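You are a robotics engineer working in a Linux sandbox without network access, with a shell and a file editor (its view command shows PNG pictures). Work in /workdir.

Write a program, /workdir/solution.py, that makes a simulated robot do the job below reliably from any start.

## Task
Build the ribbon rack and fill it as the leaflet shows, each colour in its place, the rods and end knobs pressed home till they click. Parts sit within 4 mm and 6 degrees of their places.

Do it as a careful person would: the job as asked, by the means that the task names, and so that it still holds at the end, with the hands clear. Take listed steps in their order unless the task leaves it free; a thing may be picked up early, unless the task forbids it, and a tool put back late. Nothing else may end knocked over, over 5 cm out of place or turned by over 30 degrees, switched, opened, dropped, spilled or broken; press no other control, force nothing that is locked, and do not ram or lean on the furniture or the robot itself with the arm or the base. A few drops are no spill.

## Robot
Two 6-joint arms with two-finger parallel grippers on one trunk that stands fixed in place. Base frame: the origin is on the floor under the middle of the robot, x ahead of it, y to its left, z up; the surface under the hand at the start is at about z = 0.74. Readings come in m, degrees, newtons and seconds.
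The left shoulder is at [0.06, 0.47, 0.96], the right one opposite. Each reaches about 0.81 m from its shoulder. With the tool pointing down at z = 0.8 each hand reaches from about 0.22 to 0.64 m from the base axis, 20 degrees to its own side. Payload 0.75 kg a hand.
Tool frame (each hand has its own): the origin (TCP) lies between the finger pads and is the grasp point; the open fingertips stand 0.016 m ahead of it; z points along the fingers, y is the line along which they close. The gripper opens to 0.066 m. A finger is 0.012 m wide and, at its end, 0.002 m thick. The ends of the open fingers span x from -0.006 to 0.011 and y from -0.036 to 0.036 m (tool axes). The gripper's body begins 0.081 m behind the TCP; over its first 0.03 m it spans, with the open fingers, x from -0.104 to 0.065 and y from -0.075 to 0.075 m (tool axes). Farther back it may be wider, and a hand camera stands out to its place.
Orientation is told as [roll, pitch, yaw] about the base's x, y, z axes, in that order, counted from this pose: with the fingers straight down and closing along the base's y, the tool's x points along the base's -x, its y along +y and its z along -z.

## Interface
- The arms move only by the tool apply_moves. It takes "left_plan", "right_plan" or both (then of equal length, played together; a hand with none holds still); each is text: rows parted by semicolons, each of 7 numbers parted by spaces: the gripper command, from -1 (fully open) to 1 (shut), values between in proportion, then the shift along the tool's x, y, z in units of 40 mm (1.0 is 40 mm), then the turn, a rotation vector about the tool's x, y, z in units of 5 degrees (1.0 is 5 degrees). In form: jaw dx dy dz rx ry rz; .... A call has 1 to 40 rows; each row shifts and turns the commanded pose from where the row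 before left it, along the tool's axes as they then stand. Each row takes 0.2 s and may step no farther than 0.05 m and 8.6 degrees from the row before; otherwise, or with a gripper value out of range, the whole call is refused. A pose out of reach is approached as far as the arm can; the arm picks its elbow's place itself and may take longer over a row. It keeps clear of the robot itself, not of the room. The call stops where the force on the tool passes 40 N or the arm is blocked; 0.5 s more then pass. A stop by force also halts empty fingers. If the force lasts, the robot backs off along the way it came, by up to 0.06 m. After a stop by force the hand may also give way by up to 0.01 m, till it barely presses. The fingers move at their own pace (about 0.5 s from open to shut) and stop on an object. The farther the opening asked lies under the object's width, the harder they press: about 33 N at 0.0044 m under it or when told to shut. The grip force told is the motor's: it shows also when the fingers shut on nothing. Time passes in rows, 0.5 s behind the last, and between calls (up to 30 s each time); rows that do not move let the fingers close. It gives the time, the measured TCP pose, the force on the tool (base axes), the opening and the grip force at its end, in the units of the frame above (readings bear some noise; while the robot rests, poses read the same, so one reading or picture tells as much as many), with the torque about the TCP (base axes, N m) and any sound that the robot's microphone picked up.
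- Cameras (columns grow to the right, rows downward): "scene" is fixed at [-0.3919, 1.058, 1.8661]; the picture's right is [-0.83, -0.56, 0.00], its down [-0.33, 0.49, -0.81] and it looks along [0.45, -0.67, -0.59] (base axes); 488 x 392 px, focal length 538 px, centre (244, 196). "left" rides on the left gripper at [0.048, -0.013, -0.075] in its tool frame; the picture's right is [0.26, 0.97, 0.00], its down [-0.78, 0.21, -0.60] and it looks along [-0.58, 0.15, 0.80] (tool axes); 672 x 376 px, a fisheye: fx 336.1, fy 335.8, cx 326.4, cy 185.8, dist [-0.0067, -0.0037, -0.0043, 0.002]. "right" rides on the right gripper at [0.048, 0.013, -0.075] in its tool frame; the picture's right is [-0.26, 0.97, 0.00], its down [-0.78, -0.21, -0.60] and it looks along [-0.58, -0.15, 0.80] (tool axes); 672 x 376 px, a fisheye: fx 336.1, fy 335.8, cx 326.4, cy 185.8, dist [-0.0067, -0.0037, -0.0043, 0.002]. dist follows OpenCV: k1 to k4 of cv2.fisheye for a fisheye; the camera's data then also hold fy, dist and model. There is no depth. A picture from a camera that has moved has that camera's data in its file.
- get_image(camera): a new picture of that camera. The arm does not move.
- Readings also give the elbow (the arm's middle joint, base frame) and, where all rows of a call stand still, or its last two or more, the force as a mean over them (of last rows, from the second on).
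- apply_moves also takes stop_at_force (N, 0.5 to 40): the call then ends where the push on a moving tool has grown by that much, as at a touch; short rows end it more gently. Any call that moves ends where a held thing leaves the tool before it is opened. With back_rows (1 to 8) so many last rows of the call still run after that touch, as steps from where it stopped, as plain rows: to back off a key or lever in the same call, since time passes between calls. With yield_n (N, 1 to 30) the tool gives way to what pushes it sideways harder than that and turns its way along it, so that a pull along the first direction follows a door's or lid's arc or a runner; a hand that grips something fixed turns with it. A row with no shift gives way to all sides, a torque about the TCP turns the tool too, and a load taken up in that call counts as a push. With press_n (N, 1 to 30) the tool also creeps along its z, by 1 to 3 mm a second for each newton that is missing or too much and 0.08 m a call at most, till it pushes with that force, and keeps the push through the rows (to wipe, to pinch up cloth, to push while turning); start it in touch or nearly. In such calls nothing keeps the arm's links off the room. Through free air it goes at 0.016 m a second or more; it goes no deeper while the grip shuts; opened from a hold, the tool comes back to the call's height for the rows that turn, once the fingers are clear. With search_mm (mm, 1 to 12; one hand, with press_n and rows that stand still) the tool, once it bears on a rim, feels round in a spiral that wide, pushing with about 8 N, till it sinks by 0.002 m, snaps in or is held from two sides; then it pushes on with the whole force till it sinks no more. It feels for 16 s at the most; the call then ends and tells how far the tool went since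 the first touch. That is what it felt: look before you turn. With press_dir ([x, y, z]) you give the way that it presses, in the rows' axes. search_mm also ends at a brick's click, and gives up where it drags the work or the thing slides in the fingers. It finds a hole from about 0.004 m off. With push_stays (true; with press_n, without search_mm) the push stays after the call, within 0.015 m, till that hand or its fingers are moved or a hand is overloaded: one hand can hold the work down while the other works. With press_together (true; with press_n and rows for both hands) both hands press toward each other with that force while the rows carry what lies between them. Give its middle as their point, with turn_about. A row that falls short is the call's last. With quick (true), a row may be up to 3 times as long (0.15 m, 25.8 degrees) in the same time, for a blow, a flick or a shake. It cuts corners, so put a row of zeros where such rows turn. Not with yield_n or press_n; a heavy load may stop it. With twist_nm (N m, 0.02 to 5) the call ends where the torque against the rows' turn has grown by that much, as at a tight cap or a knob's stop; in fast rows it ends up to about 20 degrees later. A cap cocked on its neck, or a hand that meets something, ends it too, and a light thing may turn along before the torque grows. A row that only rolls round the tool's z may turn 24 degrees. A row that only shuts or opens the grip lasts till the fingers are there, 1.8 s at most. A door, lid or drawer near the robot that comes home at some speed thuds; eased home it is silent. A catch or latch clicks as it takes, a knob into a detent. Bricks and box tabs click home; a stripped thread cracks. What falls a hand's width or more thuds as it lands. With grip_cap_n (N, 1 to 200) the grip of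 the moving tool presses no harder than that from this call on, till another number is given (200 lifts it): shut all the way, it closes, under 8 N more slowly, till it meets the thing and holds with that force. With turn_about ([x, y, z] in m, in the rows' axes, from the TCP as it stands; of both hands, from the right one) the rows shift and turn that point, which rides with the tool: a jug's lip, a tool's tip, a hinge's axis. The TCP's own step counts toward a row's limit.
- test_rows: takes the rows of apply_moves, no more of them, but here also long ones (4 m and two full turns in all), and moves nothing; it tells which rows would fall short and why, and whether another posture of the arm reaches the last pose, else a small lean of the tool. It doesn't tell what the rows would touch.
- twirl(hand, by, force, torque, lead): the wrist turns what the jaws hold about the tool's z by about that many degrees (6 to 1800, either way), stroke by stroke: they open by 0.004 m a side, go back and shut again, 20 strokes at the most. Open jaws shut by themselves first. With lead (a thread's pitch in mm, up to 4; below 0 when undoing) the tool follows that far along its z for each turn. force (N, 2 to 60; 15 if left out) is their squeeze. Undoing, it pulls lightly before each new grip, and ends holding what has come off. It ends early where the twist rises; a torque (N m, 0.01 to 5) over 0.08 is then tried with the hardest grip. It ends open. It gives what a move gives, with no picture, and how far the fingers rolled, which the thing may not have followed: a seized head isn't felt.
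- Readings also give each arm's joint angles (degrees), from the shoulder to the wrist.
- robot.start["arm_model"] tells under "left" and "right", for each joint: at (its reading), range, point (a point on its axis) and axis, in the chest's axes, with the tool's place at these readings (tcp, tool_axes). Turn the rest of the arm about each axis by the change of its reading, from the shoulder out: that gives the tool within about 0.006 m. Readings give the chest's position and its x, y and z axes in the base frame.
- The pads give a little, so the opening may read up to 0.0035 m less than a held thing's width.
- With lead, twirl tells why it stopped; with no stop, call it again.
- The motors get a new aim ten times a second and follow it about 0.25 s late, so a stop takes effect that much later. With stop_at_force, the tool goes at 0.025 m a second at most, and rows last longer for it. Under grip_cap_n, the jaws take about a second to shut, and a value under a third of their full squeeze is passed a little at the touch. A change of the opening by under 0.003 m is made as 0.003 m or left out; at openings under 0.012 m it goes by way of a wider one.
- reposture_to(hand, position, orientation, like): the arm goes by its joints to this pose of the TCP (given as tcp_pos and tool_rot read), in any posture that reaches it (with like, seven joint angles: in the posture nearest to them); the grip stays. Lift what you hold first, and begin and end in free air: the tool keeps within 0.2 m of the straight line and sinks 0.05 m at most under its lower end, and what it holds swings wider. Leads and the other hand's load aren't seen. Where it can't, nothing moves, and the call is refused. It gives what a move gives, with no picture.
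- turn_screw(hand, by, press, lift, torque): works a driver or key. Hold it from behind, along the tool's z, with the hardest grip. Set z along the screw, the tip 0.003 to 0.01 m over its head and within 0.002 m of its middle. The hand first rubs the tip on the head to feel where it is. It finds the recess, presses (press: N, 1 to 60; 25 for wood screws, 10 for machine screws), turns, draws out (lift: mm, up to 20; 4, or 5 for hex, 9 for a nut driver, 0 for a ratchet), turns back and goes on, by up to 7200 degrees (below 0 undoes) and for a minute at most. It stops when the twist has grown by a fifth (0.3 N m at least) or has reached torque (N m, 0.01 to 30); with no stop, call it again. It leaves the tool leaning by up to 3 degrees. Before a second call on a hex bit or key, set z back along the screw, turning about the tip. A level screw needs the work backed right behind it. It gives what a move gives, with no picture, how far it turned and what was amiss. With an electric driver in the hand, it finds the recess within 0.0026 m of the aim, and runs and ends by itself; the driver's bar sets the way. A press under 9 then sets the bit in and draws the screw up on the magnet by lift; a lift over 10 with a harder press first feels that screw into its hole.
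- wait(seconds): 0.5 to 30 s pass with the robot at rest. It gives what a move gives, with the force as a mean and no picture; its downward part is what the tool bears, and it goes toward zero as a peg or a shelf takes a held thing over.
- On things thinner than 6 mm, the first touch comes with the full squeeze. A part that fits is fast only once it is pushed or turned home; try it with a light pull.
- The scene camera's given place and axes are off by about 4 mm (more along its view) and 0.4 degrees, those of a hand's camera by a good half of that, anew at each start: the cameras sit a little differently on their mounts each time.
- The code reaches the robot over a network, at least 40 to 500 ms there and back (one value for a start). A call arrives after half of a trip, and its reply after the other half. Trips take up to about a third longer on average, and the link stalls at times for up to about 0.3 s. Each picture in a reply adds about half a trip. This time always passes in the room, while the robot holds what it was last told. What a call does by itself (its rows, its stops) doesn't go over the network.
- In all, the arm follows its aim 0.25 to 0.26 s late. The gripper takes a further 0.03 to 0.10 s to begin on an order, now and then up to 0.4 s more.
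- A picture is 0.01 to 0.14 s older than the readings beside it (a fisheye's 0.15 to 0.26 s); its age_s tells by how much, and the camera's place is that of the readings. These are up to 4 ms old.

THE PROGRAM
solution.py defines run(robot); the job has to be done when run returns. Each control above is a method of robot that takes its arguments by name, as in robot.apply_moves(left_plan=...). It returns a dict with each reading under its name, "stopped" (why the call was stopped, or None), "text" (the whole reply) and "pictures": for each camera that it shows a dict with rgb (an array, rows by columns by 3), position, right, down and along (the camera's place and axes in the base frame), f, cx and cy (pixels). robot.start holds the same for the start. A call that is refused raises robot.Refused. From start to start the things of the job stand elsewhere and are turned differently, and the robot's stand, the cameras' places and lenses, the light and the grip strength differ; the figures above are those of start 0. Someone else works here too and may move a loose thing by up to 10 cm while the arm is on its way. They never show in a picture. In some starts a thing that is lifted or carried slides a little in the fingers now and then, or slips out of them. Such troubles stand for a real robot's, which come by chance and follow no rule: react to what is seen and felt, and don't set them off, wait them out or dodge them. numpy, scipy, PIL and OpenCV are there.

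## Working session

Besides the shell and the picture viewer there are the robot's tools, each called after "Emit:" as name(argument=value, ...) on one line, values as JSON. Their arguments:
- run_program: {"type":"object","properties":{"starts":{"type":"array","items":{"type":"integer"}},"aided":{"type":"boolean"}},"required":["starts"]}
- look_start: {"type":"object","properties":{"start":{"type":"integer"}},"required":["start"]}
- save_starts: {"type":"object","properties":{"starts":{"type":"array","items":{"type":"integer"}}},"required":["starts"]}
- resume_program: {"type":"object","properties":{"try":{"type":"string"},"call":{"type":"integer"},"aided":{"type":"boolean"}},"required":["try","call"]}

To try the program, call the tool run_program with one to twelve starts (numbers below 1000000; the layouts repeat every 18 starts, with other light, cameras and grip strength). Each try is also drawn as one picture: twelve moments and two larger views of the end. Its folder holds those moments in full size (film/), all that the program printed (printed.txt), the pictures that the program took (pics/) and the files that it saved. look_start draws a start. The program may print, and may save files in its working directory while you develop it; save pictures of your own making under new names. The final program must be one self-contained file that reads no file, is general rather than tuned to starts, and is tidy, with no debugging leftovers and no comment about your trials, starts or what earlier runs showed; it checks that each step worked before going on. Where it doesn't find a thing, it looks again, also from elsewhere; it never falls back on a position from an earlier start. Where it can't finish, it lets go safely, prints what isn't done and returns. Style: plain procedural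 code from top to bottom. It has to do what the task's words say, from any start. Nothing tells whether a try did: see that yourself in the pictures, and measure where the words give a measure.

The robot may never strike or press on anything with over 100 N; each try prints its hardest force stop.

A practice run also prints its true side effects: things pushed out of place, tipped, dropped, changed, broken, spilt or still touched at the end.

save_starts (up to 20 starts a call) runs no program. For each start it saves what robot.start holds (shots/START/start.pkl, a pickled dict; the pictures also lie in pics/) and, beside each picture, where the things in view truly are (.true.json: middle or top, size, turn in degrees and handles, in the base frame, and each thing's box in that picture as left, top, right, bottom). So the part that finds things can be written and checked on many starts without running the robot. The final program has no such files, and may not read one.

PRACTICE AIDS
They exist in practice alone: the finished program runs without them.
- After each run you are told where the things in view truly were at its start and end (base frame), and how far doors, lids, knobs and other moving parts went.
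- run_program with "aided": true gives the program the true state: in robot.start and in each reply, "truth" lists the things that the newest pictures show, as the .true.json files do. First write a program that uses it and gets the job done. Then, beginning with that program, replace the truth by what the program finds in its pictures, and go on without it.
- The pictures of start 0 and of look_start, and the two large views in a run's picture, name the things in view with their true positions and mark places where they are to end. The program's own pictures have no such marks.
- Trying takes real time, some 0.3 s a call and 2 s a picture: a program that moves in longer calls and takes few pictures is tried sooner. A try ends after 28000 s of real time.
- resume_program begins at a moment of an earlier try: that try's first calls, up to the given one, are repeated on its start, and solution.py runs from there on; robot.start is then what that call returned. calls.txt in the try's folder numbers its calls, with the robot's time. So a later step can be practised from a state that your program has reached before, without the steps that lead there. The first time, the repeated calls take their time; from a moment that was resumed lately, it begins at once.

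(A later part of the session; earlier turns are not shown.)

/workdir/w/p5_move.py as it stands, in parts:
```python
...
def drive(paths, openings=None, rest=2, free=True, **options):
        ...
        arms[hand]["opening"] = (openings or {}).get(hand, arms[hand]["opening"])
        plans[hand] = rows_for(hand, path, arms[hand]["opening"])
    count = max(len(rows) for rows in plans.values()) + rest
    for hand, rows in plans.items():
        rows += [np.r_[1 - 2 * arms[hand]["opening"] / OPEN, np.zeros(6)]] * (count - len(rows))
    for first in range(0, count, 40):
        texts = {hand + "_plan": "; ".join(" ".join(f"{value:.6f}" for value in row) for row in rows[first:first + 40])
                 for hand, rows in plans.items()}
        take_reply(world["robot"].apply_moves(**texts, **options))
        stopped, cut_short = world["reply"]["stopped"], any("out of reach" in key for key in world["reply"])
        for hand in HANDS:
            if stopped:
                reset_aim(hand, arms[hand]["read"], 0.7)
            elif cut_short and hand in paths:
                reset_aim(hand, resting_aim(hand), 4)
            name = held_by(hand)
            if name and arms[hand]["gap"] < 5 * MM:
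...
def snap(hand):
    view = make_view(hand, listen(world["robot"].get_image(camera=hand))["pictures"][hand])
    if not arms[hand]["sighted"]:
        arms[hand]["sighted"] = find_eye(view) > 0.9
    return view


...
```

Emit:
run_program(starts=[348,349,350,351,352,353,354,355,356,357,358,359])

```text
start 348: the program ran to its end; ended at 1232 s after 606 calls; force stops 0; side effects: none; picture: runs/042_start348/film.png
truly, at the start (base frame, m): rack base middle [0.434, -0.023, 0.754], turned -103.0 degrees; rack upright middle [0.448, 0.394, 0.828], turned 3.0 degrees; ribbon spool middle [0.459, -0.285, 0.774], turned -2.0 degrees; ribbon spool middle [0.554, -0.345, 0.774], turned -2.0 degrees; ribbon spool middle [0.361, -0.281, 0.774], turned -2.0 degrees; ribbon spool middle [0.559, -0.233, 0.774], turned -2.0 degrees; ribbon spool middle [0.454, -0.397, 0.774], turned -2.0 degrees; ribbon spool middle [0.358, -0.337, 0.774], turned -2.0 degrees; ribbon spool middle [0.557, -0.289, 0.774], turned -2.0 degrees; ribbon spool middle [0.356, -0.393, 0.774], turned -2.0 degrees; ribbon spool middle [0.461, -0.229, 0.774], turned -2.0 degrees; ribbon spool middle [0.552, -0.4, 0.774], turned -2.0 degrees; ribbon spool middle [0.363, -0.225, 0.774], turned -2.0 degrees; ribbon spool middle [0.456, -0.341, 0.774], turned -2.0 degrees; guide bar middle [0.317, 0.39, 0.763], turned -79.0 degrees; long rod middle [0.572, 0.285, 0.762], turned 3.0 degrees
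truly, at the end (base frame, m): rack base middle [0.382, -0.037, 0.754], turned -99.0 degrees; rack upright middle [0.409, 0.033, 0.828], turned -9.0 degrees; ribbon spool middle [0.334, 0.018, 0.808], turned -11.0 degrees; ribbon spool middle [0.331, 0.001, 0.807], turned -10.0 degrees; ribbon spool middle [0.328, -0.017, 0.807], turned -11.0 degrees; ribbon spool middle [0.325, -0.035, 0.807], turned 169.0 degrees; ribbon spool middle [0.322, -0.054, 0.806], turned 171.0 degrees; ribbon spool middle [0.405, 0.006, 0.842], turned 171.0 degrees; ribbon spool middle [0.395, -0.048, 0.842], turned -9.0 degrees; ribbon spool middle [0.398, -0.029, 0.842], turned -8.0 degrees; ribbon spool middle [0.401, -0.012, 0.842], turned -9.0 degrees; ribbon spool middle [0.471, -0.043, 0.877], turned -9.0 degrees; ribbon spool middle [0.473, -0.025, 0.877], turned -9.0 degrees; ribbon spool middle [0.475, -0.007, 0.878], turned 171.0 degrees; guide bar middle [0.277, -0.03, 0.776], turned 81.0 degrees; end knob middle [0.319, -0.074, 0.808], turned -10.0 degrees
bar: the bar is not where it was
The rack is built and filled.

start 349: the program ran to its end; ended at 972 s after 581 calls; force stops 0; side effects: none; picture: runs/042_start349/film.png
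truly, at the start (base frame, m): rack base middle [0.439, -0.089, 0.754], turned -92.0 degrees; rack upright middle [0.447, 0.315, 0.828], turned -3.0 degrees; ribbon spool middle [0.437, -0.386, 0.774], turned -1.0 degrees; ribbon spool middle [0.534, -0.444, 0.774], turned -1.0 degrees; ribbon spool middle [0.339, -0.384, 0.774], turned -1.0 degrees; ribbon spool middle [0.536, -0.332, 0.774], turned -1.0 degrees; ribbon spool middle [0.435, -0.498, 0.774], turned -1.0 degrees; ribbon spool middle [0.338, -0.44, 0.774], turned -1.0 degrees; ribbon spool middle [0.535, -0.388, 0.774], turned -1.0 degrees; ribbon spool middle [0.337, -0.496, 0.774], turned -1.0 degrees; ribbon spool middle [0.438, -0.33, 0.774], turned -1.0 degrees; ribbon spool middle [0.533, -0.5, 0.774], turned -1.0 degrees; ribbon spool middle [0.34, -0.328, 0.774], turned -1.0 degrees; ribbon spool middle [0.436, -0.442, 0.774], turned -1.0 degrees; guide bar middle [0.329, 0.202, 0.768], turned -93.0 degrees; long rod middle [0.56, 0.195, 0.762], turned -3.0 degrees
truly, at the end (base frame, m): rack base middle [0.403, -0.048, 0.754], turned -96.0 degrees; rack upright middle [0.426, 0.024, 0.828], turned -6.0 degrees; ribbon spool middle [0.352, 0.006, 0.808], turned 172.0 degrees; ribbon spool middle [0.349, -0.012, 0.807], turned -6.0 degrees; ribbon spool middle [0.347, -0.03, 0.807], turned 174.0 degrees; ribbon spool middle [0.345, -0.048, 0.807], turned -6.0 degrees; ribbon spool middle [0.344, -0.066, 0.806], turned -6.0 degrees; ribbon spool middle [0.423, -0.003, 0.842], turned 173.0 degrees; ribbon spool middle [0.417, -0.057, 0.842], turned 174.0 degrees; ribbon spool middle [0.419, -0.038, 0.842], turned 174.0 degrees; ribbon spool middle [0.421, -0.02, 0.842], turned 174.0 degrees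; ribbon spool middle [0.49, -0.048, 0.877], turned -6.0 degrees; ribbon spool middle [0.492, -0.031, 0.877], turned 174.0 degrees; ribbon spool middle [0.494, -0.012, 0.877], turned -6.0 degrees; guide bar middle [0.298, -0.046, 0.776], turned -96.0 degrees; end knob middle [0.341, -0.088, 0.808], turned 180.0 degrees
The rack is built and filled.

start 350: the program ran to its end; ended at 1208 s after 609 calls; force stops 0; side effects: none; picture: runs/042_start350/film.png
truly, at the start (base frame, m): rack base middle [0.461, -0.036, 0.754], turned -73.0 degrees; rack upright middle [0.457, 0.393, 0.828], turned -12.0 degrees; ribbon spool middle [0.449, -0.324, 0.774], turned 5.0 degrees; ribbon spool middle [0.552, -0.37, 0.774], turned 5.0 degrees; ribbon spool middle [0.352, -0.333, 0.774], turned 5.0 degrees; ribbon spool middle [0.542, -0.259, 0.774], turned 5.0 degrees; ribbon spool middle [0.46, -0.435, 0.774], turned 5.0 degrees; ribbon spool middle [0.357, -0.389, 0.774], turned 5.0 degrees; ribbon spool middle [0.547, -0.314, 0.774], turned 5.0 degrees; ribbon spool middle [0.362, -0.444, 0.774], turned 5.0 degrees; ribbon spool middle [0.444, -0.268, 0.774], turned 5.0 degrees; ribbon spool middle [0.557, -0.426, 0.774], turned 5.0 degrees; ribbon spool middle [0.347, -0.277, 0.774], turned 5.0 degrees; ribbon spool middle [0.455, -0.379, 0.774], turned 5.0 degrees; guide bar middle [0.303, 0.325, 0.763], turned 54.0 degrees; long rod middle [0.55, 0.257, 0.762], turned -12.0 degrees
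truly, at the end (base frame, m): rack base middle [0.407, -0.047, 0.754], turned -99.0 degrees; rack upright middle [0.433, 0.024, 0.828], turned -9.0 degrees; ribbon spool middle [0.358, 0.009, 0.807], turned -9.0 degrees; ribbon spool middle [0.355, -0.009, 0.807], turned -9.0 degrees; ribbon spool middle [0.352, -0.027, 0.807], turned -9.0 degrees; ribbon spool middle [0.349, -0.045, 0.807], turned 171.0 degrees; ribbon spool middle [0.347, -0.063, 0.806], turned -8.0 degrees; ribbon spool middle [0.428, -0.004, 0.842], turned 171.0 degrees; ribbon spool middle [0.421, -0.059, 0.841], turned 172.0 degrees; ribbon spool middle [0.423, -0.04, 0.842], turned 171.0 degrees; ribbon spool middle [0.425, -0.022, 0.842], turned 171.0 degrees; ribbon spool middle [0.495, -0.051, 0.877], turned 171.0 degrees; ribbon spool middle [0.496, -0.033, 0.877], turned 171.0 degrees; ribbon spool middle [0.499, -0.015, 0.878], turned -9.0 degrees; guide bar middle [0.302, -0.04, 0.776], turned 81.0 degrees; end knob middle [0.344, -0.084, 0.808], turned -9.0 degrees
The rack is built and filled.

start 351: the program ran to its end; ended at 1031 s after 639 calls; force stops 0; side effects: none; picture: runs/042_start351/film.png
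truly, at the start (base frame, m): rack base middle [0.471, -0.061, 0.754], turned -88.0 degrees; rack upright middle [0.467, 0.356, 0.828], turned -2.0 degrees; ribbon spool middle [0.455, -0.313, 0.774], turned 5.0 degrees; ribbon spool middle [0.558, -0.359, 0.774], turned 5.0 degrees; ribbon spool middle [0.357, -0.322, 0.774], turned 5.0 degrees; ribbon spool middle [0.547, -0.248, 0.774], turned 5.0 degrees; ribbon spool middle [0.465, -0.424, 0.774], turned 5.0 degrees; ribbon spool middle [0.362, -0.377, 0.774], turned 5.0 degrees; ribbon spool middle [0.552, -0.303, 0.774], turned 5.0 degrees; ribbon spool middle [0.368, -0.433, 0.774], turned 5.0 degrees; ribbon spool middle [0.45, -0.257, 0.774], turned 5.0 degrees; ribbon spool middle [0.563, -0.415, 0.774], turned 5.0 degrees; ribbon spool middle [0.352, -0.266, 0.774], turned 5.0 degrees; ribbon spool middle [0.46, -0.368, 0.774], turned 5.0 degrees; guide bar middle [0.332, 0.169, 0.76], turned 118.0 degrees; long rod middle [0.582, 0.238, 0.762], turned -2.0 degrees
truly, at the end (base frame, m): rack base middle [0.397, -0.053, 0.754], turned -97.0 degrees; rack upright middle [0.42, 0.019, 0.828], turned -7.0 degrees; ribbon spool middle [0.346, 0.0, 0.807], turned -7.0 degrees; ribbon spool middle [0.344, -0.018, 0.807], turned -7.0 degrees; ribbon spool middle [0.341, -0.036, 0.807], turned -7.0 degrees; ribbon spool middle [0.339, -0.054, 0.807], turned -7.0 degrees; ribbon spool middle [0.338, -0.073, 0.806], turned -8.0 degrees; ribbon spool middle [0.416, -0.009, 0.842], turned 173.0 degrees; ribbon spool middle [0.411, -0.062, 0.841], turned 174.0 degrees; ribbon spool middle [0.412, -0.044, 0.842], turned -7.0 degrees; ribbon spool middle [0.414, -0.026, 0.842], turned -7.0 degrees; ribbon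 spool middle [0.485, -0.054, 0.877], turned -6.0 degrees; ribbon spool middle [0.486, -0.036, 0.877], turned -7.0 degrees; ribbon spool middle [0.488, -0.018, 0.877], turned -7.0 degrees; guide bar middle [0.291, -0.05, 0.776], turned 83.0 degrees; end knob middle [0.335, -0.092, 0.808], turned -8.0 degrees
The rack is built and filled.

start 352: the program ran to its end; ended at 1049 s after 595 calls; force stops 0; side effects: none; picture: runs/042_start352/film.png
truly, at the start (base frame, m): rack base middle [0.477, -0.037, 0.754], turned -66.0 degrees; rack upright middle [0.51, 0.387, 0.828], turned 0.0 degrees; ribbon spool middle [0.485, -0.336, 0.774], turned -3.0 degrees; ribbon spool middle [0.58, -0.396, 0.774], turned -3.0 degrees; ribbon spool middle [0.387, -0.331, 0.774], turned -3.0 degrees; ribbon spool middle [0.585, -0.284, 0.774], turned -3.0 degrees; ribbon spool middle [0.479, -0.448, 0.774], turned -3.0 degrees; ribbon spool middle [0.384, -0.387, 0.774], turned -3.0 degrees; ribbon spool middle [0.582, -0.34, 0.774], turned -3.0 degrees; ribbon spool middle [0.381, -0.443, 0.774], turned -3.0 degrees; ribbon spool middle [0.487, -0.28, 0.774], turned -3.0 degrees; ribbon spool middle [0.577, -0.452, 0.774], turned -3.0 degrees; ribbon spool middle [0.389, -0.275, 0.774], turned -3.0 degrees; ribbon spool middle [0.482, -0.392, 0.774], turned -3.0 degrees; guide bar middle [0.381, 0.333, 0.766], turned -95.0 degrees; long rod middle [0.63, 0.273, 0.762], turned 0.0 degrees
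truly, at the end (base frame, m): rack base middle [0.419, -0.064, 0.754], turned -91.0 degrees; rack upright middle [0.436, 0.009, 0.828], turned -1.0 degrees; ribbon spool middle [0.363, -0.016, 0.807], turned -3.0 degrees; ribbon spool middle [0.363, -0.034, 0.807], turned -1.0 degrees; ribbon spool middle [0.362, -0.052, 0.807], turned 179.0 degrees; ribbon spool middle [0.363, -0.07, 0.807], turned -1.0 degrees; ribbon spool middle [0.362, -0.088, 0.806], turned -1.0 degrees; ribbon spool middle [0.436, -0.018, 0.842], turned 178.0 degrees; ribbon spool middle [0.434, -0.072, 0.842], turned 178.0 degrees; ribbon spool middle [0.435, -0.054, 0.842], turned -2.0 degrees; ribbon spool middle [0.436, -0.036, 0.842], turned -2.0 degrees; ribbon spool middle [0.506, -0.058, 0.877], turned -1.0 degrees; ribbon spool middle [0.508, -0.038, 0.877], turned -2.0 degrees; ribbon spool middle [0.507, -0.02, 0.877], turned -1.0 degrees; guide bar middle [0.314, -0.072, 0.776], turned 89.0 degrees; end knob middle [0.362, -0.11, 0.808], turned 177.0 degrees
bar: the bar has slipped from the fingers
The rack is built and filled.

start 353: the program ran to its end; ended at 940 s after 590 calls; force stops 0; side effects: none; picture: runs/042_start353/film.png
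truly, at the start (base frame, m): rack base middle [0.464, -0.067, 0.754], turned -98.0 degrees; rack upright middle [0.456, 0.379, 0.828], turned 1.0 degrees; ribbon spool middle [0.473, -0.308, 0.774], turned 0.0 degrees; ribbon spool middle [0.572, -0.363, 0.774], turned 0.0 degrees; ribbon spool middle [0.375, -0.308, 0.774], turned 0.0 degrees; ribbon spool middle [0.571, -0.251, 0.774], turned 0.0 degrees; ribbon spool middle [0.474, -0.42, 0.774], turned 0.0 degrees; ribbon spool middle [0.376, -0.364, 0.774], turned 0.0 degrees; ribbon spool middle [0.571, -0.307, 0.774], turned 0.0 degrees; ribbon spool middle [0.376, -0.42, 0.774], turned 0.0 degrees; ribbon spool middle [0.473, -0.252, 0.774], turned 0.0 degrees; ribbon spool middle [0.572, -0.419, 0.774], turned 0.0 degrees; ribbon spool middle [0.375, -0.252, 0.774], turned 0.0 degrees; ribbon spool middle [0.474, -0.364, 0.774], turned 0.0 degrees; guide bar middle [0.329, 0.199, 0.763], turned -39.0 degrees; long rod middle [0.577, 0.267, 0.762], turned 1.0 degrees
truly, at the end (base frame, m): rack base middle [0.393, -0.041, 0.754], turned -95.0 degrees; rack upright middle [0.414, 0.032, 0.828], turned -5.0 degrees; ribbon spool middle [0.341, 0.012, 0.807], turned -5.0 degrees; ribbon spool middle [0.339, -0.006, 0.807], turned -5.0 degrees; ribbon spool middle [0.337, -0.024, 0.807], turned -5.0 degrees; ribbon spool middle [0.336, -0.042, 0.807], turned -5.0 degrees; ribbon spool middle [0.335, -0.06, 0.806], turned -4.0 degrees; ribbon spool middle [0.412, 0.004, 0.842], turned 175.0 degrees; ribbon spool middle [0.408, -0.05, 0.842], turned 175.0 degrees; ribbon spool middle [0.409, -0.032, 0.842], turned -5.0 degrees; ribbon spool middle [0.411, -0.014, 0.842], turned -5.0 degrees; ribbon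 spool middle [0.481, -0.039, 0.877], turned -5.0 degrees; ribbon spool middle [0.482, -0.021, 0.877], turned -5.0 degrees; ribbon spool middle [0.484, -0.003, 0.877], turned -5.0 degrees; guide bar middle [0.288, -0.042, 0.776], turned -95.0 degrees; end knob middle [0.333, -0.083, 0.808], turned -7.0 degrees
bar: the bar is not where it was
The rack is built and filled.

start 354: the program ran to its end; ended at 1195 s after 641 calls; force stops 0; side effects: none; picture: runs/042_start354/film.png
truly, at the start (base frame, m): rack base middle [0.463, -0.024, 0.754], turned 98.0 degrees; rack upright middle [0.417, 0.391, 0.828], turned 2.0 degrees; ribbon spool middle [0.424, -0.289, 0.774], turned -1.0 degrees; ribbon spool middle [0.521, -0.347, 0.774], turned -1.0 degrees; ribbon spool middle [0.326, -0.288, 0.774], turned -1.0 degrees; ribbon spool middle [0.523, -0.235, 0.774], turned -1.0 degrees; ribbon spool middle [0.422, -0.401, 0.774], turned -1.0 degrees; ribbon spool middle [0.325, -0.344, 0.774], turned -1.0 degrees; ribbon spool middle [0.522, -0.291, 0.774], turned -1.0 degrees; ribbon spool middle [0.324, -0.4, 0.774], turned -1.0 degrees; ribbon spool middle [0.425, -0.233, 0.774], turned -1.0 degrees; ribbon spool middle [0.52, -0.403, 0.774], turned -1.0 degrees; ribbon spool middle [0.327, -0.232, 0.774], turned -1.0 degrees; ribbon spool middle [0.423, -0.345, 0.774], turned -1.0 degrees; guide bar middle [0.308, 0.268, 0.768], turned -88.0 degrees; long rod middle [0.539, 0.28, 0.762], turned 2.0 degrees
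truly, at the end (base frame, m): rack base middle [0.386, -0.038, 0.754], turned -93.0 degrees; rack upright middle [0.405, 0.035, 0.828], turned -3.0 degrees; ribbon spool middle [0.332, 0.012, 0.807], turned 177.0 degrees; ribbon spool middle [0.331, -0.006, 0.807], turned -3.0 degrees; ribbon spool middle [0.329, -0.024, 0.807], turned 177.0 degrees; ribbon spool middle [0.328, -0.042, 0.807], turned -3.0 degrees; ribbon spool middle [0.328, -0.06, 0.806], turned -3.0 degrees; ribbon spool middle [0.403, 0.008, 0.843], turned 177.0 degrees; ribbon spool middle [0.4, -0.048, 0.842], turned 177.0 degrees; ribbon spool middle [0.401, -0.03, 0.842], turned 177.0 degrees; ribbon spool middle [0.402, -0.011, 0.842], turned 177.0 degrees; ribbon spool middle [0.473, -0.033, 0.877], turned -3.0 degrees; ribbon spool middle [0.474, -0.015, 0.877], turned 176.0 degrees; ribbon spool middle [0.476, 0.003, 0.877], turned 177.0 degrees; guide bar middle [0.281, -0.042, 0.776], turned -93.0 degrees; end knob middle [0.327, -0.082, 0.808], turned 179.0 degrees
The rack is built and filled.

start 355: the program ran to its end; ended at 1060 s after 621 calls; force stops 0; side effects: none; picture: runs/042_start355/film.png
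truly, at the start (base frame, m): rack base middle [0.49, 0.012, 0.754], turned -66.0 degrees; rack upright middle [0.52, 0.423, 0.828], turned -3.0 degrees; ribbon spool middle [0.488, -0.273, 0.774], turned -2.0 degrees; ribbon spool middle [0.585, -0.332, 0.774], turned -2.0 degrees; ribbon spool middle [0.39, -0.27, 0.774], turned -2.0 degrees; ribbon spool middle [0.588, -0.22, 0.774], turned -2.0 degrees; ribbon spool middle [0.485, -0.385, 0.774], turned -2.0 degrees; ribbon spool middle [0.389, -0.326, 0.774], turned -2.0 degrees; ribbon spool middle [0.586, -0.276, 0.774], turned -2.0 degrees; ribbon spool middle [0.387, -0.382, 0.774], turned -2.0 degrees; ribbon spool middle [0.49, -0.217, 0.774], turned -2.0 degrees; ribbon spool middle [0.583, -0.388, 0.774], turned -2.0 degrees; ribbon spool middle [0.392, -0.214, 0.774], turned -2.0 degrees; ribbon spool middle [0.487, -0.329, 0.774], turned -2.0 degrees; guide bar middle [0.403, 0.308, 0.768], turned -93.0 degrees; long rod middle [0.634, 0.303, 0.762], turned -3.0 degrees
truly, at the end (base frame, m): rack base middle [0.42, -0.03, 0.754], turned -96.0 degrees; rack upright middle [0.442, 0.042, 0.828], turned -6.0 degrees; ribbon spool middle [0.368, 0.022, 0.808], turned -7.0 degrees; ribbon spool middle [0.366, 0.005, 0.807], turned -6.0 degrees; ribbon spool middle [0.365, -0.014, 0.807], turned 174.0 degrees; ribbon spool middle [0.362, -0.032, 0.807], turned -6.0 degrees; ribbon spool middle [0.36, -0.05, 0.806], turned -6.0 degrees; ribbon spool middle [0.44, 0.014, 0.842], turned 174.0 degrees; ribbon spool middle [0.434, -0.04, 0.841], turned 174.0 degrees; ribbon spool middle [0.435, -0.021, 0.842], turned 174.0 degrees; ribbon spool middle [0.437, -0.003, 0.842], turned -6.0 degrees; ribbon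 spool middle [0.508, -0.031, 0.877], turned -6.0 degrees; ribbon spool middle [0.51, -0.012, 0.877], turned -6.0 degrees; ribbon spool middle [0.51, 0.007, 0.877], turned -6.0 degrees; guide bar middle [0.314, -0.029, 0.776], turned 84.0 degrees; end knob middle [0.358, -0.071, 0.808], turned 173.0 degrees
The rack is built and filled.

start 356: the program ran to its end; ended at 1208 s after 646 calls; force stops 0; side effects: none; picture: runs/042_start356/film.png
truly, at the start (base frame, m): rack base middle [0.49, 0.028, 0.754], turned -84.0 degrees; rack upright middle [0.453, 0.46, 0.828], turned 4.0 degrees; ribbon spool middle [0.429, -0.229, 0.774], turned -2.0 degrees; ribbon spool middle [0.525, -0.289, 0.774], turned -2.0 degrees; ribbon spool middle [0.331, -0.226, 0.774], turned -2.0 degrees; ribbon spool middle [0.529, -0.177, 0.774], turned -2.0 degrees; ribbon spool middle [0.425, -0.341, 0.774], turned -2.0 degrees; ribbon spool middle [0.329, -0.282, 0.774], turned -2.0 degrees; ribbon spool middle [0.527, -0.233, 0.774], turned -2.0 degrees; ribbon spool middle [0.328, -0.338, 0.774], turned -2.0 degrees; ribbon spool middle [0.431, -0.174, 0.774], turned -2.0 degrees; ribbon spool middle [0.523, -0.345, 0.774], turned -2.0 degrees; ribbon spool middle [0.333, -0.17, 0.774], turned -2.0 degrees; ribbon spool middle [0.427, -0.285, 0.774], turned -2.0 degrees; guide bar middle [0.341, 0.269, 0.764], turned 58.0 degrees; long rod middle [0.579, 0.354, 0.762], turned 4.0 degrees
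truly, at the end (base frame, m): rack base middle [0.394, 0.016, 0.754], turned -85.0 degrees; rack upright middle [0.402, 0.091, 0.828], turned 5.0 degrees; ribbon spool middle [0.332, 0.058, 0.808], turned -175.0 degrees; ribbon spool middle [0.334, 0.041, 0.807], turned 5.0 degrees; ribbon spool middle [0.337, 0.023, 0.807], turned -175.0 degrees; ribbon spool middle [0.337, 0.004, 0.807], turned -175.0 degrees; ribbon spool middle [0.34, -0.014, 0.806], turned 5.0 degrees; ribbon spool middle [0.405, 0.064, 0.842], turned -175.0 degrees; ribbon spool middle [0.409, 0.009, 0.842], turned 5.0 degrees; ribbon spool middle [0.408, 0.028, 0.842], turned 5.0 degrees; ribbon spool middle [0.406, 0.046, 0.842], turned 5.0 degrees; ribbon spool middle [0.48, 0.033, 0.877], turned 6.0 degrees; ribbon spool middle [0.478, 0.051, 0.877], turned 5.0 degrees; ribbon spool middle [0.476, 0.069, 0.877], turned 5.0 degrees; guide bar middle [0.29, -0.003, 0.776], turned 95.0 degrees; end knob middle [0.342, -0.036, 0.808], turned 0.0 degrees
bar: the bar is not where it was
The rack is built and filled.

start 357: the program ran to its end; ended at 1054 s after 619 calls; force stops 0; side effects: none; picture: runs/042_start357/film.png
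truly, at the start (base frame, m): rack base middle [0.428, -0.127, 0.754], turned -89.0 degrees; rack upright middle [0.434, 0.275, 0.828], turned 11.0 degrees; ribbon spool middle [0.453, -0.402, 0.774], turned -8.0 degrees; ribbon spool middle [0.542, -0.471, 0.774], turned -8.0 degrees; ribbon spool middle [0.356, -0.389, 0.774], turned -8.0 degrees; ribbon spool middle [0.558, -0.36, 0.774], turned -8.0 degrees; ribbon spool middle [0.438, -0.513, 0.774], turned -8.0 degrees; ribbon spool middle [0.348, -0.444, 0.774], turned -8.0 degrees; ribbon spool middle [0.55, -0.416, 0.774], turned -8.0 degrees; ribbon spool middle [0.341, -0.5, 0.774], turned -8.0 degrees; ribbon spool middle [0.461, -0.347, 0.774], turned -8.0 degrees; ribbon spool middle [0.535, -0.527, 0.774], turned -8.0 degrees; ribbon spool middle [0.364, -0.333, 0.774], turned -8.0 degrees; ribbon spool middle [0.445, -0.458, 0.774], turned -8.0 degrees; guide bar middle [0.33, 0.059, 0.76], turned 141.0 degrees; long rod middle [0.573, 0.186, 0.762], turned 11.0 degrees
truly, at the end (base frame, m): rack base middle [0.39, -0.11, 0.754], turned -94.0 degrees; rack upright middle [0.41, -0.038, 0.828], turned -4.0 degrees; ribbon spool middle [0.337, -0.06, 0.807], turned 175.0 degrees; ribbon spool middle [0.335, -0.078, 0.807], turned -4.0 degrees; ribbon spool middle [0.333, -0.096, 0.807], turned -4.0 degrees; ribbon spool middle [0.332, -0.114, 0.807], turned -4.0 degrees; ribbon spool middle [0.331, -0.132, 0.806], turned -4.0 degrees; ribbon spool middle [0.408, -0.065, 0.842], turned 175.0 degrees; ribbon spool middle [0.404, -0.119, 0.842], turned 176.0 degrees; ribbon spool middle [0.406, -0.101, 0.842], turned -5.0 degrees; ribbon spool middle [0.407, -0.083, 0.842], turned 176.0 degrees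; ribbon spool middle [0.477, -0.107, 0.877], turned -3.0 degrees; ribbon spool middle [0.479, -0.089, 0.877], turned -4.0 degrees; ribbon spool middle [0.48, -0.071, 0.877], turned -4.0 degrees; guide bar middle [0.285, -0.113, 0.776], turned 86.0 degrees; end knob middle [0.33, -0.153, 0.808], turned -178.0 degrees
The rack is built and filled.

start 358: the program ran to its end; ended at 872 s after 345 calls; force stops 0; side effects: none; picture: runs/042_start358/film.png
truly, at the start (base frame, m): rack base middle [0.402, -0.153, 0.754], turned 96.0 degrees; rack upright middle [0.405, 0.249, 0.828], turned 3.0 degrees; ribbon spool middle [0.4, -0.428, 0.774], turned 4.0 degrees; ribbon spool middle [0.502, -0.477, 0.774], turned 4.0 degrees; ribbon spool middle [0.302, -0.436, 0.774], turned 4.0 degrees; ribbon spool middle [0.493, -0.365, 0.774], turned 4.0 degrees; ribbon spool middle [0.408, -0.54, 0.774], turned 4.0 degrees; ribbon spool middle [0.306, -0.492, 0.774], turned 4.0 degrees; ribbon spool middle [0.497, -0.421, 0.774], turned 4.0 degrees; ribbon spool middle [0.31, -0.547, 0.774], turned 4.0 degrees; ribbon spool middle [0.395, -0.373, 0.774], turned 4.0 degrees; ribbon spool middle [0.506, -0.533, 0.774], turned 4.0 degrees; ribbon spool middle [0.298, -0.38, 0.774], turned 4.0 degrees; ribbon spool middle [0.404, -0.484, 0.774], turned 4.0 degrees; guide bar middle [0.3, 0.123, 0.768], turned -87.0 degrees; long rod middle [0.531, 0.141, 0.762], turned 3.0 degrees
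truly, at the end (base frame, m): rack base middle [0.312, -0.328, 0.754], turned -104.0 degrees; rack upright middle [0.329, 0.003, 0.771], turned 12.0 degrees; ribbon spool middle [0.369, -0.555, 0.774], turned 3.0 degrees; ribbon spool middle [0.469, -0.605, 0.774], turned 3.0 degrees; ribbon spool middle [0.271, -0.561, 0.774], turned 3.0 degrees; ribbon spool middle [0.463, -0.493, 0.774], turned 4.0 degrees; ribbon spool middle [0.375, -0.667, 0.774], turned 3.0 degrees; ribbon spool middle [0.274, -0.616, 0.774], turned 3.0 degrees; ribbon spool middle [0.466, -0.549, 0.774], turned 3.0 degrees; ribbon spool middle [0.277, -0.672, 0.774], turned 3.0 degrees; ribbon spool middle [0.365, -0.499, 0.774], turned 4.0 degrees; ribbon spool middle [0.472, -0.661, 0.774], turned 2.0 degrees; ribbon spool middle [0.268, -0.505, 0.774], turned 3.0 degrees; ribbon spool middle [0.372, -0.611, 0.774], turned 3.0 degrees; guide bar middle [0.278, -0.104, 0.768], turned -104.0 degrees; long rod middle [0.505, -0.154, 0.762], turned -13.0 degrees
upright: the upright does not lie in the fingers as it did
upright: the upright has slipped from the fingers
upright: the upright is not in sight
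upright: the upright is not in sight
upright: the upright is not in sight
upright: the upright is not in sight
Given up: the upright would not go in.
Not done: upright, rod 1, rod 2, rod 3, spool 6, spool 11, spool 2, spool 9, spool 8, spool 3, spool 5, spool 4, spool 10, spool 7, spool 1, spool 12, knob 1, knob 2, knob 3, bar

start 359: the program ran to its end; ended at 1039 s after 635 calls; force stops 0; side effects: none; picture: runs/042_start359/film.png
truly, at the start (base frame, m): rack base middle [0.392, -0.192, 0.754], turned -176.0 degrees; rack upright middle [0.402, 0.241, 0.828], turned -3.0 degrees; ribbon spool middle [0.402, -0.476, 0.774], turned -4.0 degrees; ribbon spool middle [0.496, -0.539, 0.774], turned -4.0 degrees; ribbon spool middle [0.305, -0.469, 0.774], turned -4.0 degrees; ribbon spool middle [0.504, -0.427, 0.774], turned -4.0 degrees; ribbon spool middle [0.394, -0.588, 0.774], turned -4.0 degrees; ribbon spool middle [0.301, -0.525, 0.774], turned -4.0 degrees; ribbon spool middle [0.5, -0.483, 0.774], turned -4.0 degrees; ribbon spool middle [0.297, -0.581, 0.774], turned -4.0 degrees; ribbon spool middle [0.406, -0.42, 0.774], turned -4.0 degrees; ribbon spool middle [0.492, -0.595, 0.774], turned -4.0 degrees; ribbon spool middle [0.308, -0.413, 0.774], turned -4.0 degrees; ribbon spool middle [0.398, -0.532, 0.774], turned -4.0 degrees; guide bar middle [0.283, 0.128, 0.768], turned -93.0 degrees; long rod middle [0.515, 0.121, 0.762], turned -3.0 degrees
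truly, at the end (base frame, m): rack base middle [0.374, -0.119, 0.754], turned -98.0 degrees; rack upright middle [0.399, -0.048, 0.828], turned -8.0 degrees; ribbon spool middle [0.324, -0.065, 0.807], turned 171.0 degrees; ribbon spool middle [0.322, -0.083, 0.807], turned -9.0 degrees; ribbon spool middle [0.319, -0.101, 0.807], turned 172.0 degrees; ribbon spool middle [0.316, -0.119, 0.807], turned -8.0 degrees; ribbon spool middle [0.314, -0.137, 0.806], turned -8.0 degrees; ribbon spool middle [0.394, -0.077, 0.842], turned -8.0 degrees; ribbon spool middle [0.388, -0.13, 0.842], turned 172.0 degrees; ribbon spool middle [0.389, -0.112, 0.842], turned 172.0 degrees; ribbon spool middle [0.392, -0.094, 0.842], turned 172.0 degrees; ribbon spool middle [0.461, -0.121, 0.877], turned 172.0 degrees; ribbon spool middle [0.463, -0.103, 0.877], turned 172.0 degrees; ribbon spool middle [0.467, -0.085, 0.877], turned -8.0 degrees; guide bar middle [0.268, -0.114, 0.776], turned -98.0 degrees; end knob middle [0.311, -0.157, 0.808], turned 174.0 degrees
The rack is built and filled.
```

View /workdir/runs/042_start358/film.png

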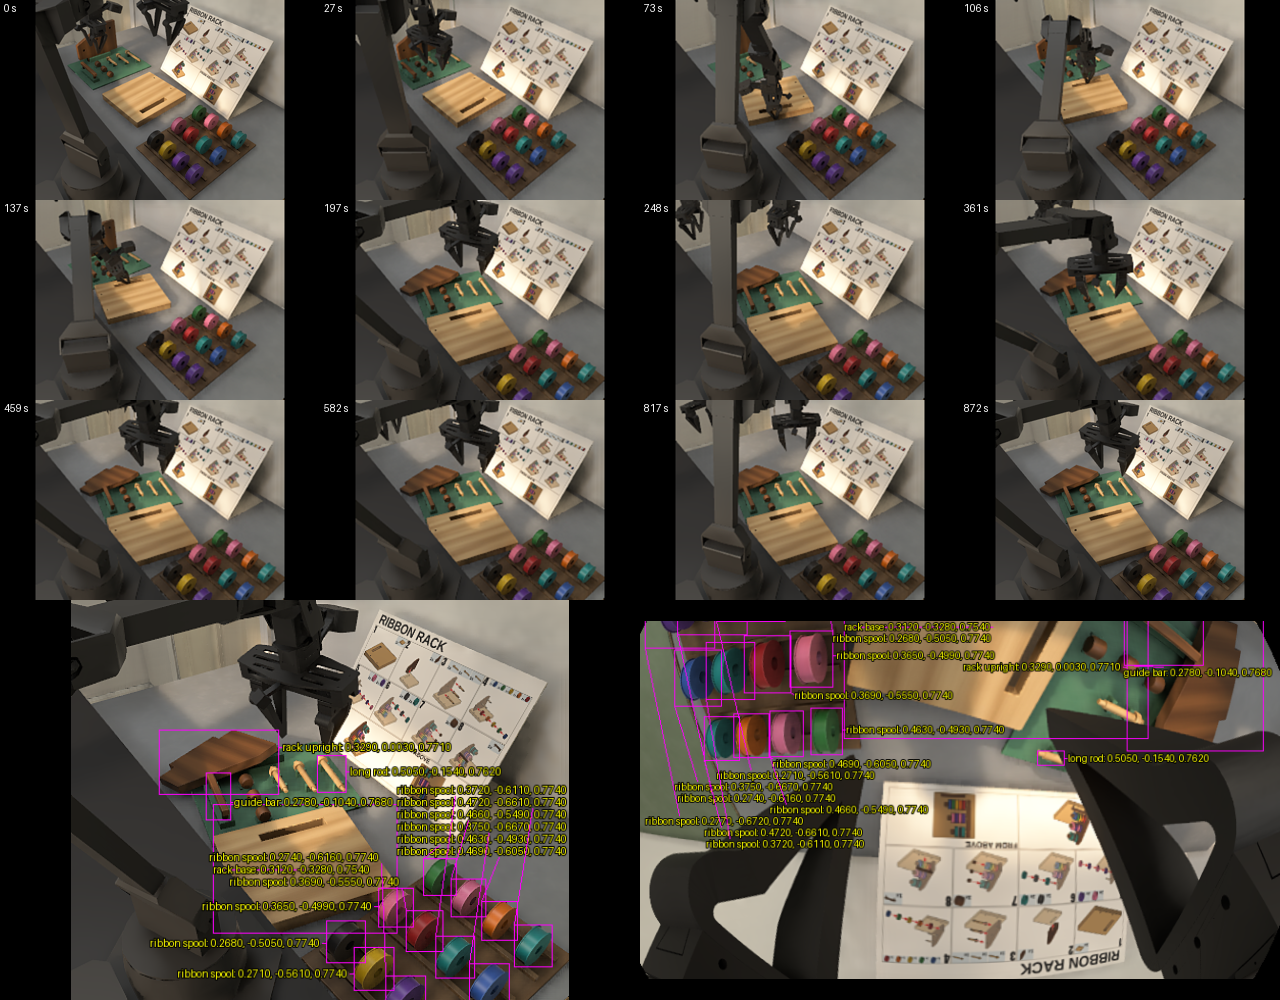

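```bash
cd /workdir; sed -n 20,110p runs/042_start358/calls.txt | cut -c1-60 | sed 's/apply_moves/m/; s/get_image/i/' | tr '\n' ';'; echo; ls runs/042_start358/pics | grep png | head -50 | tr '\n' ' '; ls runs/042_start358/film; grep -E "==|step|slide|drag" runs/041_start340/log.txt | head -22 | cut -c1-170
```

```text
20 30.0 s m;21 33.5 s m;22 33.7 s i;23 37.2 s m;24 37.4 s i;25 42.7 s m;26 42.8 s i;27 55.2 s m;28 61.0 s m;29 61.1 s i;30 63.0 s m;31 63.1 s i;32 65.4 s m;33 67.0 s m;34 69.1 s m;35 69.2 s i;36 72.9 s m;37 73.1 s i;38 77.5 s m;39 77.9 s i;40 82.5 s m;41 82.7 s i;42 86.9 s m;43 87.1 s i;44 90.5 s m;45 90.7 s i;46 94.1 s m;47 94.2 s i;48 97.7 s m;49 97.9 s i;50 100.8 s m;51 100.9 s i;52 102.6 s m;53 102.7 s i;54 105.8 s m;55 107.3 s m;56 109.6 s m;57 109.8 s i;58 113.5 s m;59 113.7 s i;60 115.9 s m;61 116.1 s i;62 118.4 s m;63 120.0 s m;64 121.5 s m;65 121.6 s i;66 123.9 s m;67 126.2 s m;68 128.5 s m;69 128.7 s i;70 131.6 s m;71 131.8 s i;72 133.8 s m;73 134.0 s i;74 136.6 s m;75 138.2 s m;76 139.5 s m;77 139.7 s i;78 141.8 s m;79 143.9 s m;80 146.2 s m;81 146.3 s i;82 149.0 s m;83 149.2 s i;84 151.3 s m;85 151.4 s i;86 153.3 s m;87 155.0 s m;88 156.9 s m;89 160.5 s m;90 160.7 s i;91 163.7 s m;92 163.8 s i;93 164.1 s i;94 175.9 s m;95 178.6 s m;96 180.6 s m;97 180.7 s i;98 185.3 s m;99 185.5 s i;100 190.8 s m;101 194.5 s m;102 196.6 s m;103 198.7 s m;104 198.9 s i;105 201.7 s m;106 201.9 s i;107 204.7 s m;108 204.8 s i;109 207.3 s m;110 211.1 s m;
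000_left.png 000_right.png 000_scene.png 002_left.png 003_right.png 006_left.png 007_right.png 009_left.png 010_right.png 013_right.png 015_right.png 018_right.png 020_right.png 023_right.png 027_left.png 029_left.png 032_left.png 037_right.png 039_right.png 044_right.png 047_right.png 049_right.png 052_right.png 054_right.png 057_right.png 059_right.png 062_right.png 064_right.png 066_right.png 071_right.png 074_right.png 076_right.png 081_right.png 086_right.png 088_right.png 090_right.png 095_right.png 100_right.png 102_left.png 104_left.png 110_right.png 113_right.png 114_left.png 119_right.png 122_right.png 128_right.png 130_right.png 132_right.png 136_left.png 140_right.png 00_0s.png
01_27s.png
02_73s.png
03_106s.png
04_137s.png
05_197s.png
06_248s.png
07_361s.png
08_459s.png
09_582s.png
10_817s.png
11_872s.png
== surveyed call 21
   slide right 46 of 46 [ 18.  97.   0.   0. 180.   0.]
   drag [ 20.7  97.   -3.   -0.7 178.9   0.8] short [-4.3 -1.1 -0.1  0.  -0.6 -1. ] base [ 369.7 -148.2  768.    -0.9    0.   177.3] T [-0.03, -0.03, -0.15] gap 25.7
   drag [ 23.3  96.3  -3.8  21.7 176.5   1.2] short [-19.    5.7  -0.3   0.4  -0.6 -12.8] base [ 357.3 -136.8  768.1   -1.    -0.3  164.6] T [0.04, -0.06, 0.6] gap 29.8
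   drag [ 29.   95.8  -3.   48.1 172.1   0.8] short [-16.6   7.6   0.4  -0.1   0.7 -16.3] base [ 365.3 -131.4  767.8    0.9   -0.2  143.5] T [0.05, 0.29, 0.91] gap 38.4
   drag [ 28.4  95.8  -1.7  61.3 168.2   0.2] short [-16.4   7.3   0.2  -0.    0.1  -9.4] base [ 374.6 -129.4  767.9    0.2   -0.1  112.2] T [0.06, -0.21, 1.24] gap 46.2
   drag [ 27.6  95.7  -1.9  59.9 169.2   0. ] short [-0.9  0.2  0.   0.   0.2  0.5] base [ 374.5 -146.4  768.     0.1   -0.2   77.7] T [-0.05, -0.14, 1.03] gap 45.2
   drag [ 24.9  95.9  -1.3  56.  170.    0.3] short [-2.9 -0.3  0.1  0.  -0.   1.8] base [ 375.7 -144.9  767.9   -0.     0.    52. ] T [-0.09, -0.1, 0.96] gap 42.8
   drag [ 26.7  95.7  -1.1  56.5 169.7   0.7] short [ 1.4  1.1 -0.1  0.2  0.1 -0. ] base [ 373.5 -149.   768.1   -0.2   -0.1   29.3] T [0.06, -0.12, 0.94] gap 43.2
   drag [ 24.2  95.9   0.6  54.2 169.6   1.5] short [-6.8  1.9 -0.2  0.3 -0.4  0.6] base [ 381.  -148.7  768.1   -0.3    0.4    4.1] T [0.0, 0.01, 0.94] gap 42.2
   drag [ 23.3  95.8   1.9  55.5 169.    2.5] short [ 0.2 -2.9 -0.1  0.3 -0.4 -0.5] base [ 367.7 -131.1  768.    -0.3    0.4   -9.5] T [0.0, -0.19, 1.16] gap 43.3
   drag [ 21.8  95.8   2.   52.2 169.6   3.1] short [ 7.  -4.2  0.   0.2 -0.4  1.8] base [ 358.1 -121.8  768.    -0.2    0.4  -11.8] T [-0.28, -0.04, 1.13] gap 41.5
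   slide right 2 of 2 [ 14.  97.   0.   0. 150.   0.]
   drag [ 13.2  97.1   0.9  -6.3 149.6   1.1] short [ 0.8 -0.3 -0.2  0.1 -0.1  3.1] base [ 363.4 -116.8  768.2   -0.1    0.1  -13.1] T [-0.13, 0.1, -0.67] gap 26.6
   slide right 1 of 1 [ 14.  97.   0.   0. 150.   0.]
   drag [ 14.9  97.    0.5  -5.6 148.9   1. ] short [ 2.6 -0.8 -0.3  0.2 -0.2  3. ] base [ 361.8 -115.9  768.3   -0.2    0.2  -13. ] T [-0.19, 0.05, -0.78] gap 26.4
== based call 76
step left upright merit 0.66 G [ 12.   0.  89.   0. 145.   0.] q [ 42.  12. 124. -57.  29.  93.]
== held upright call 83
== done upright call 103
step left rod 1 merit 0.73 G [ -0.  -0.   7. 110. 110. -30.] q [ 20.  46.  82.  39.  46. -93.]
step right rod 1 merit 0.37 G [ -9. -25.   2. -89.  39. -24.] q [  44.   23.   77.   33.   55. -121.]
```

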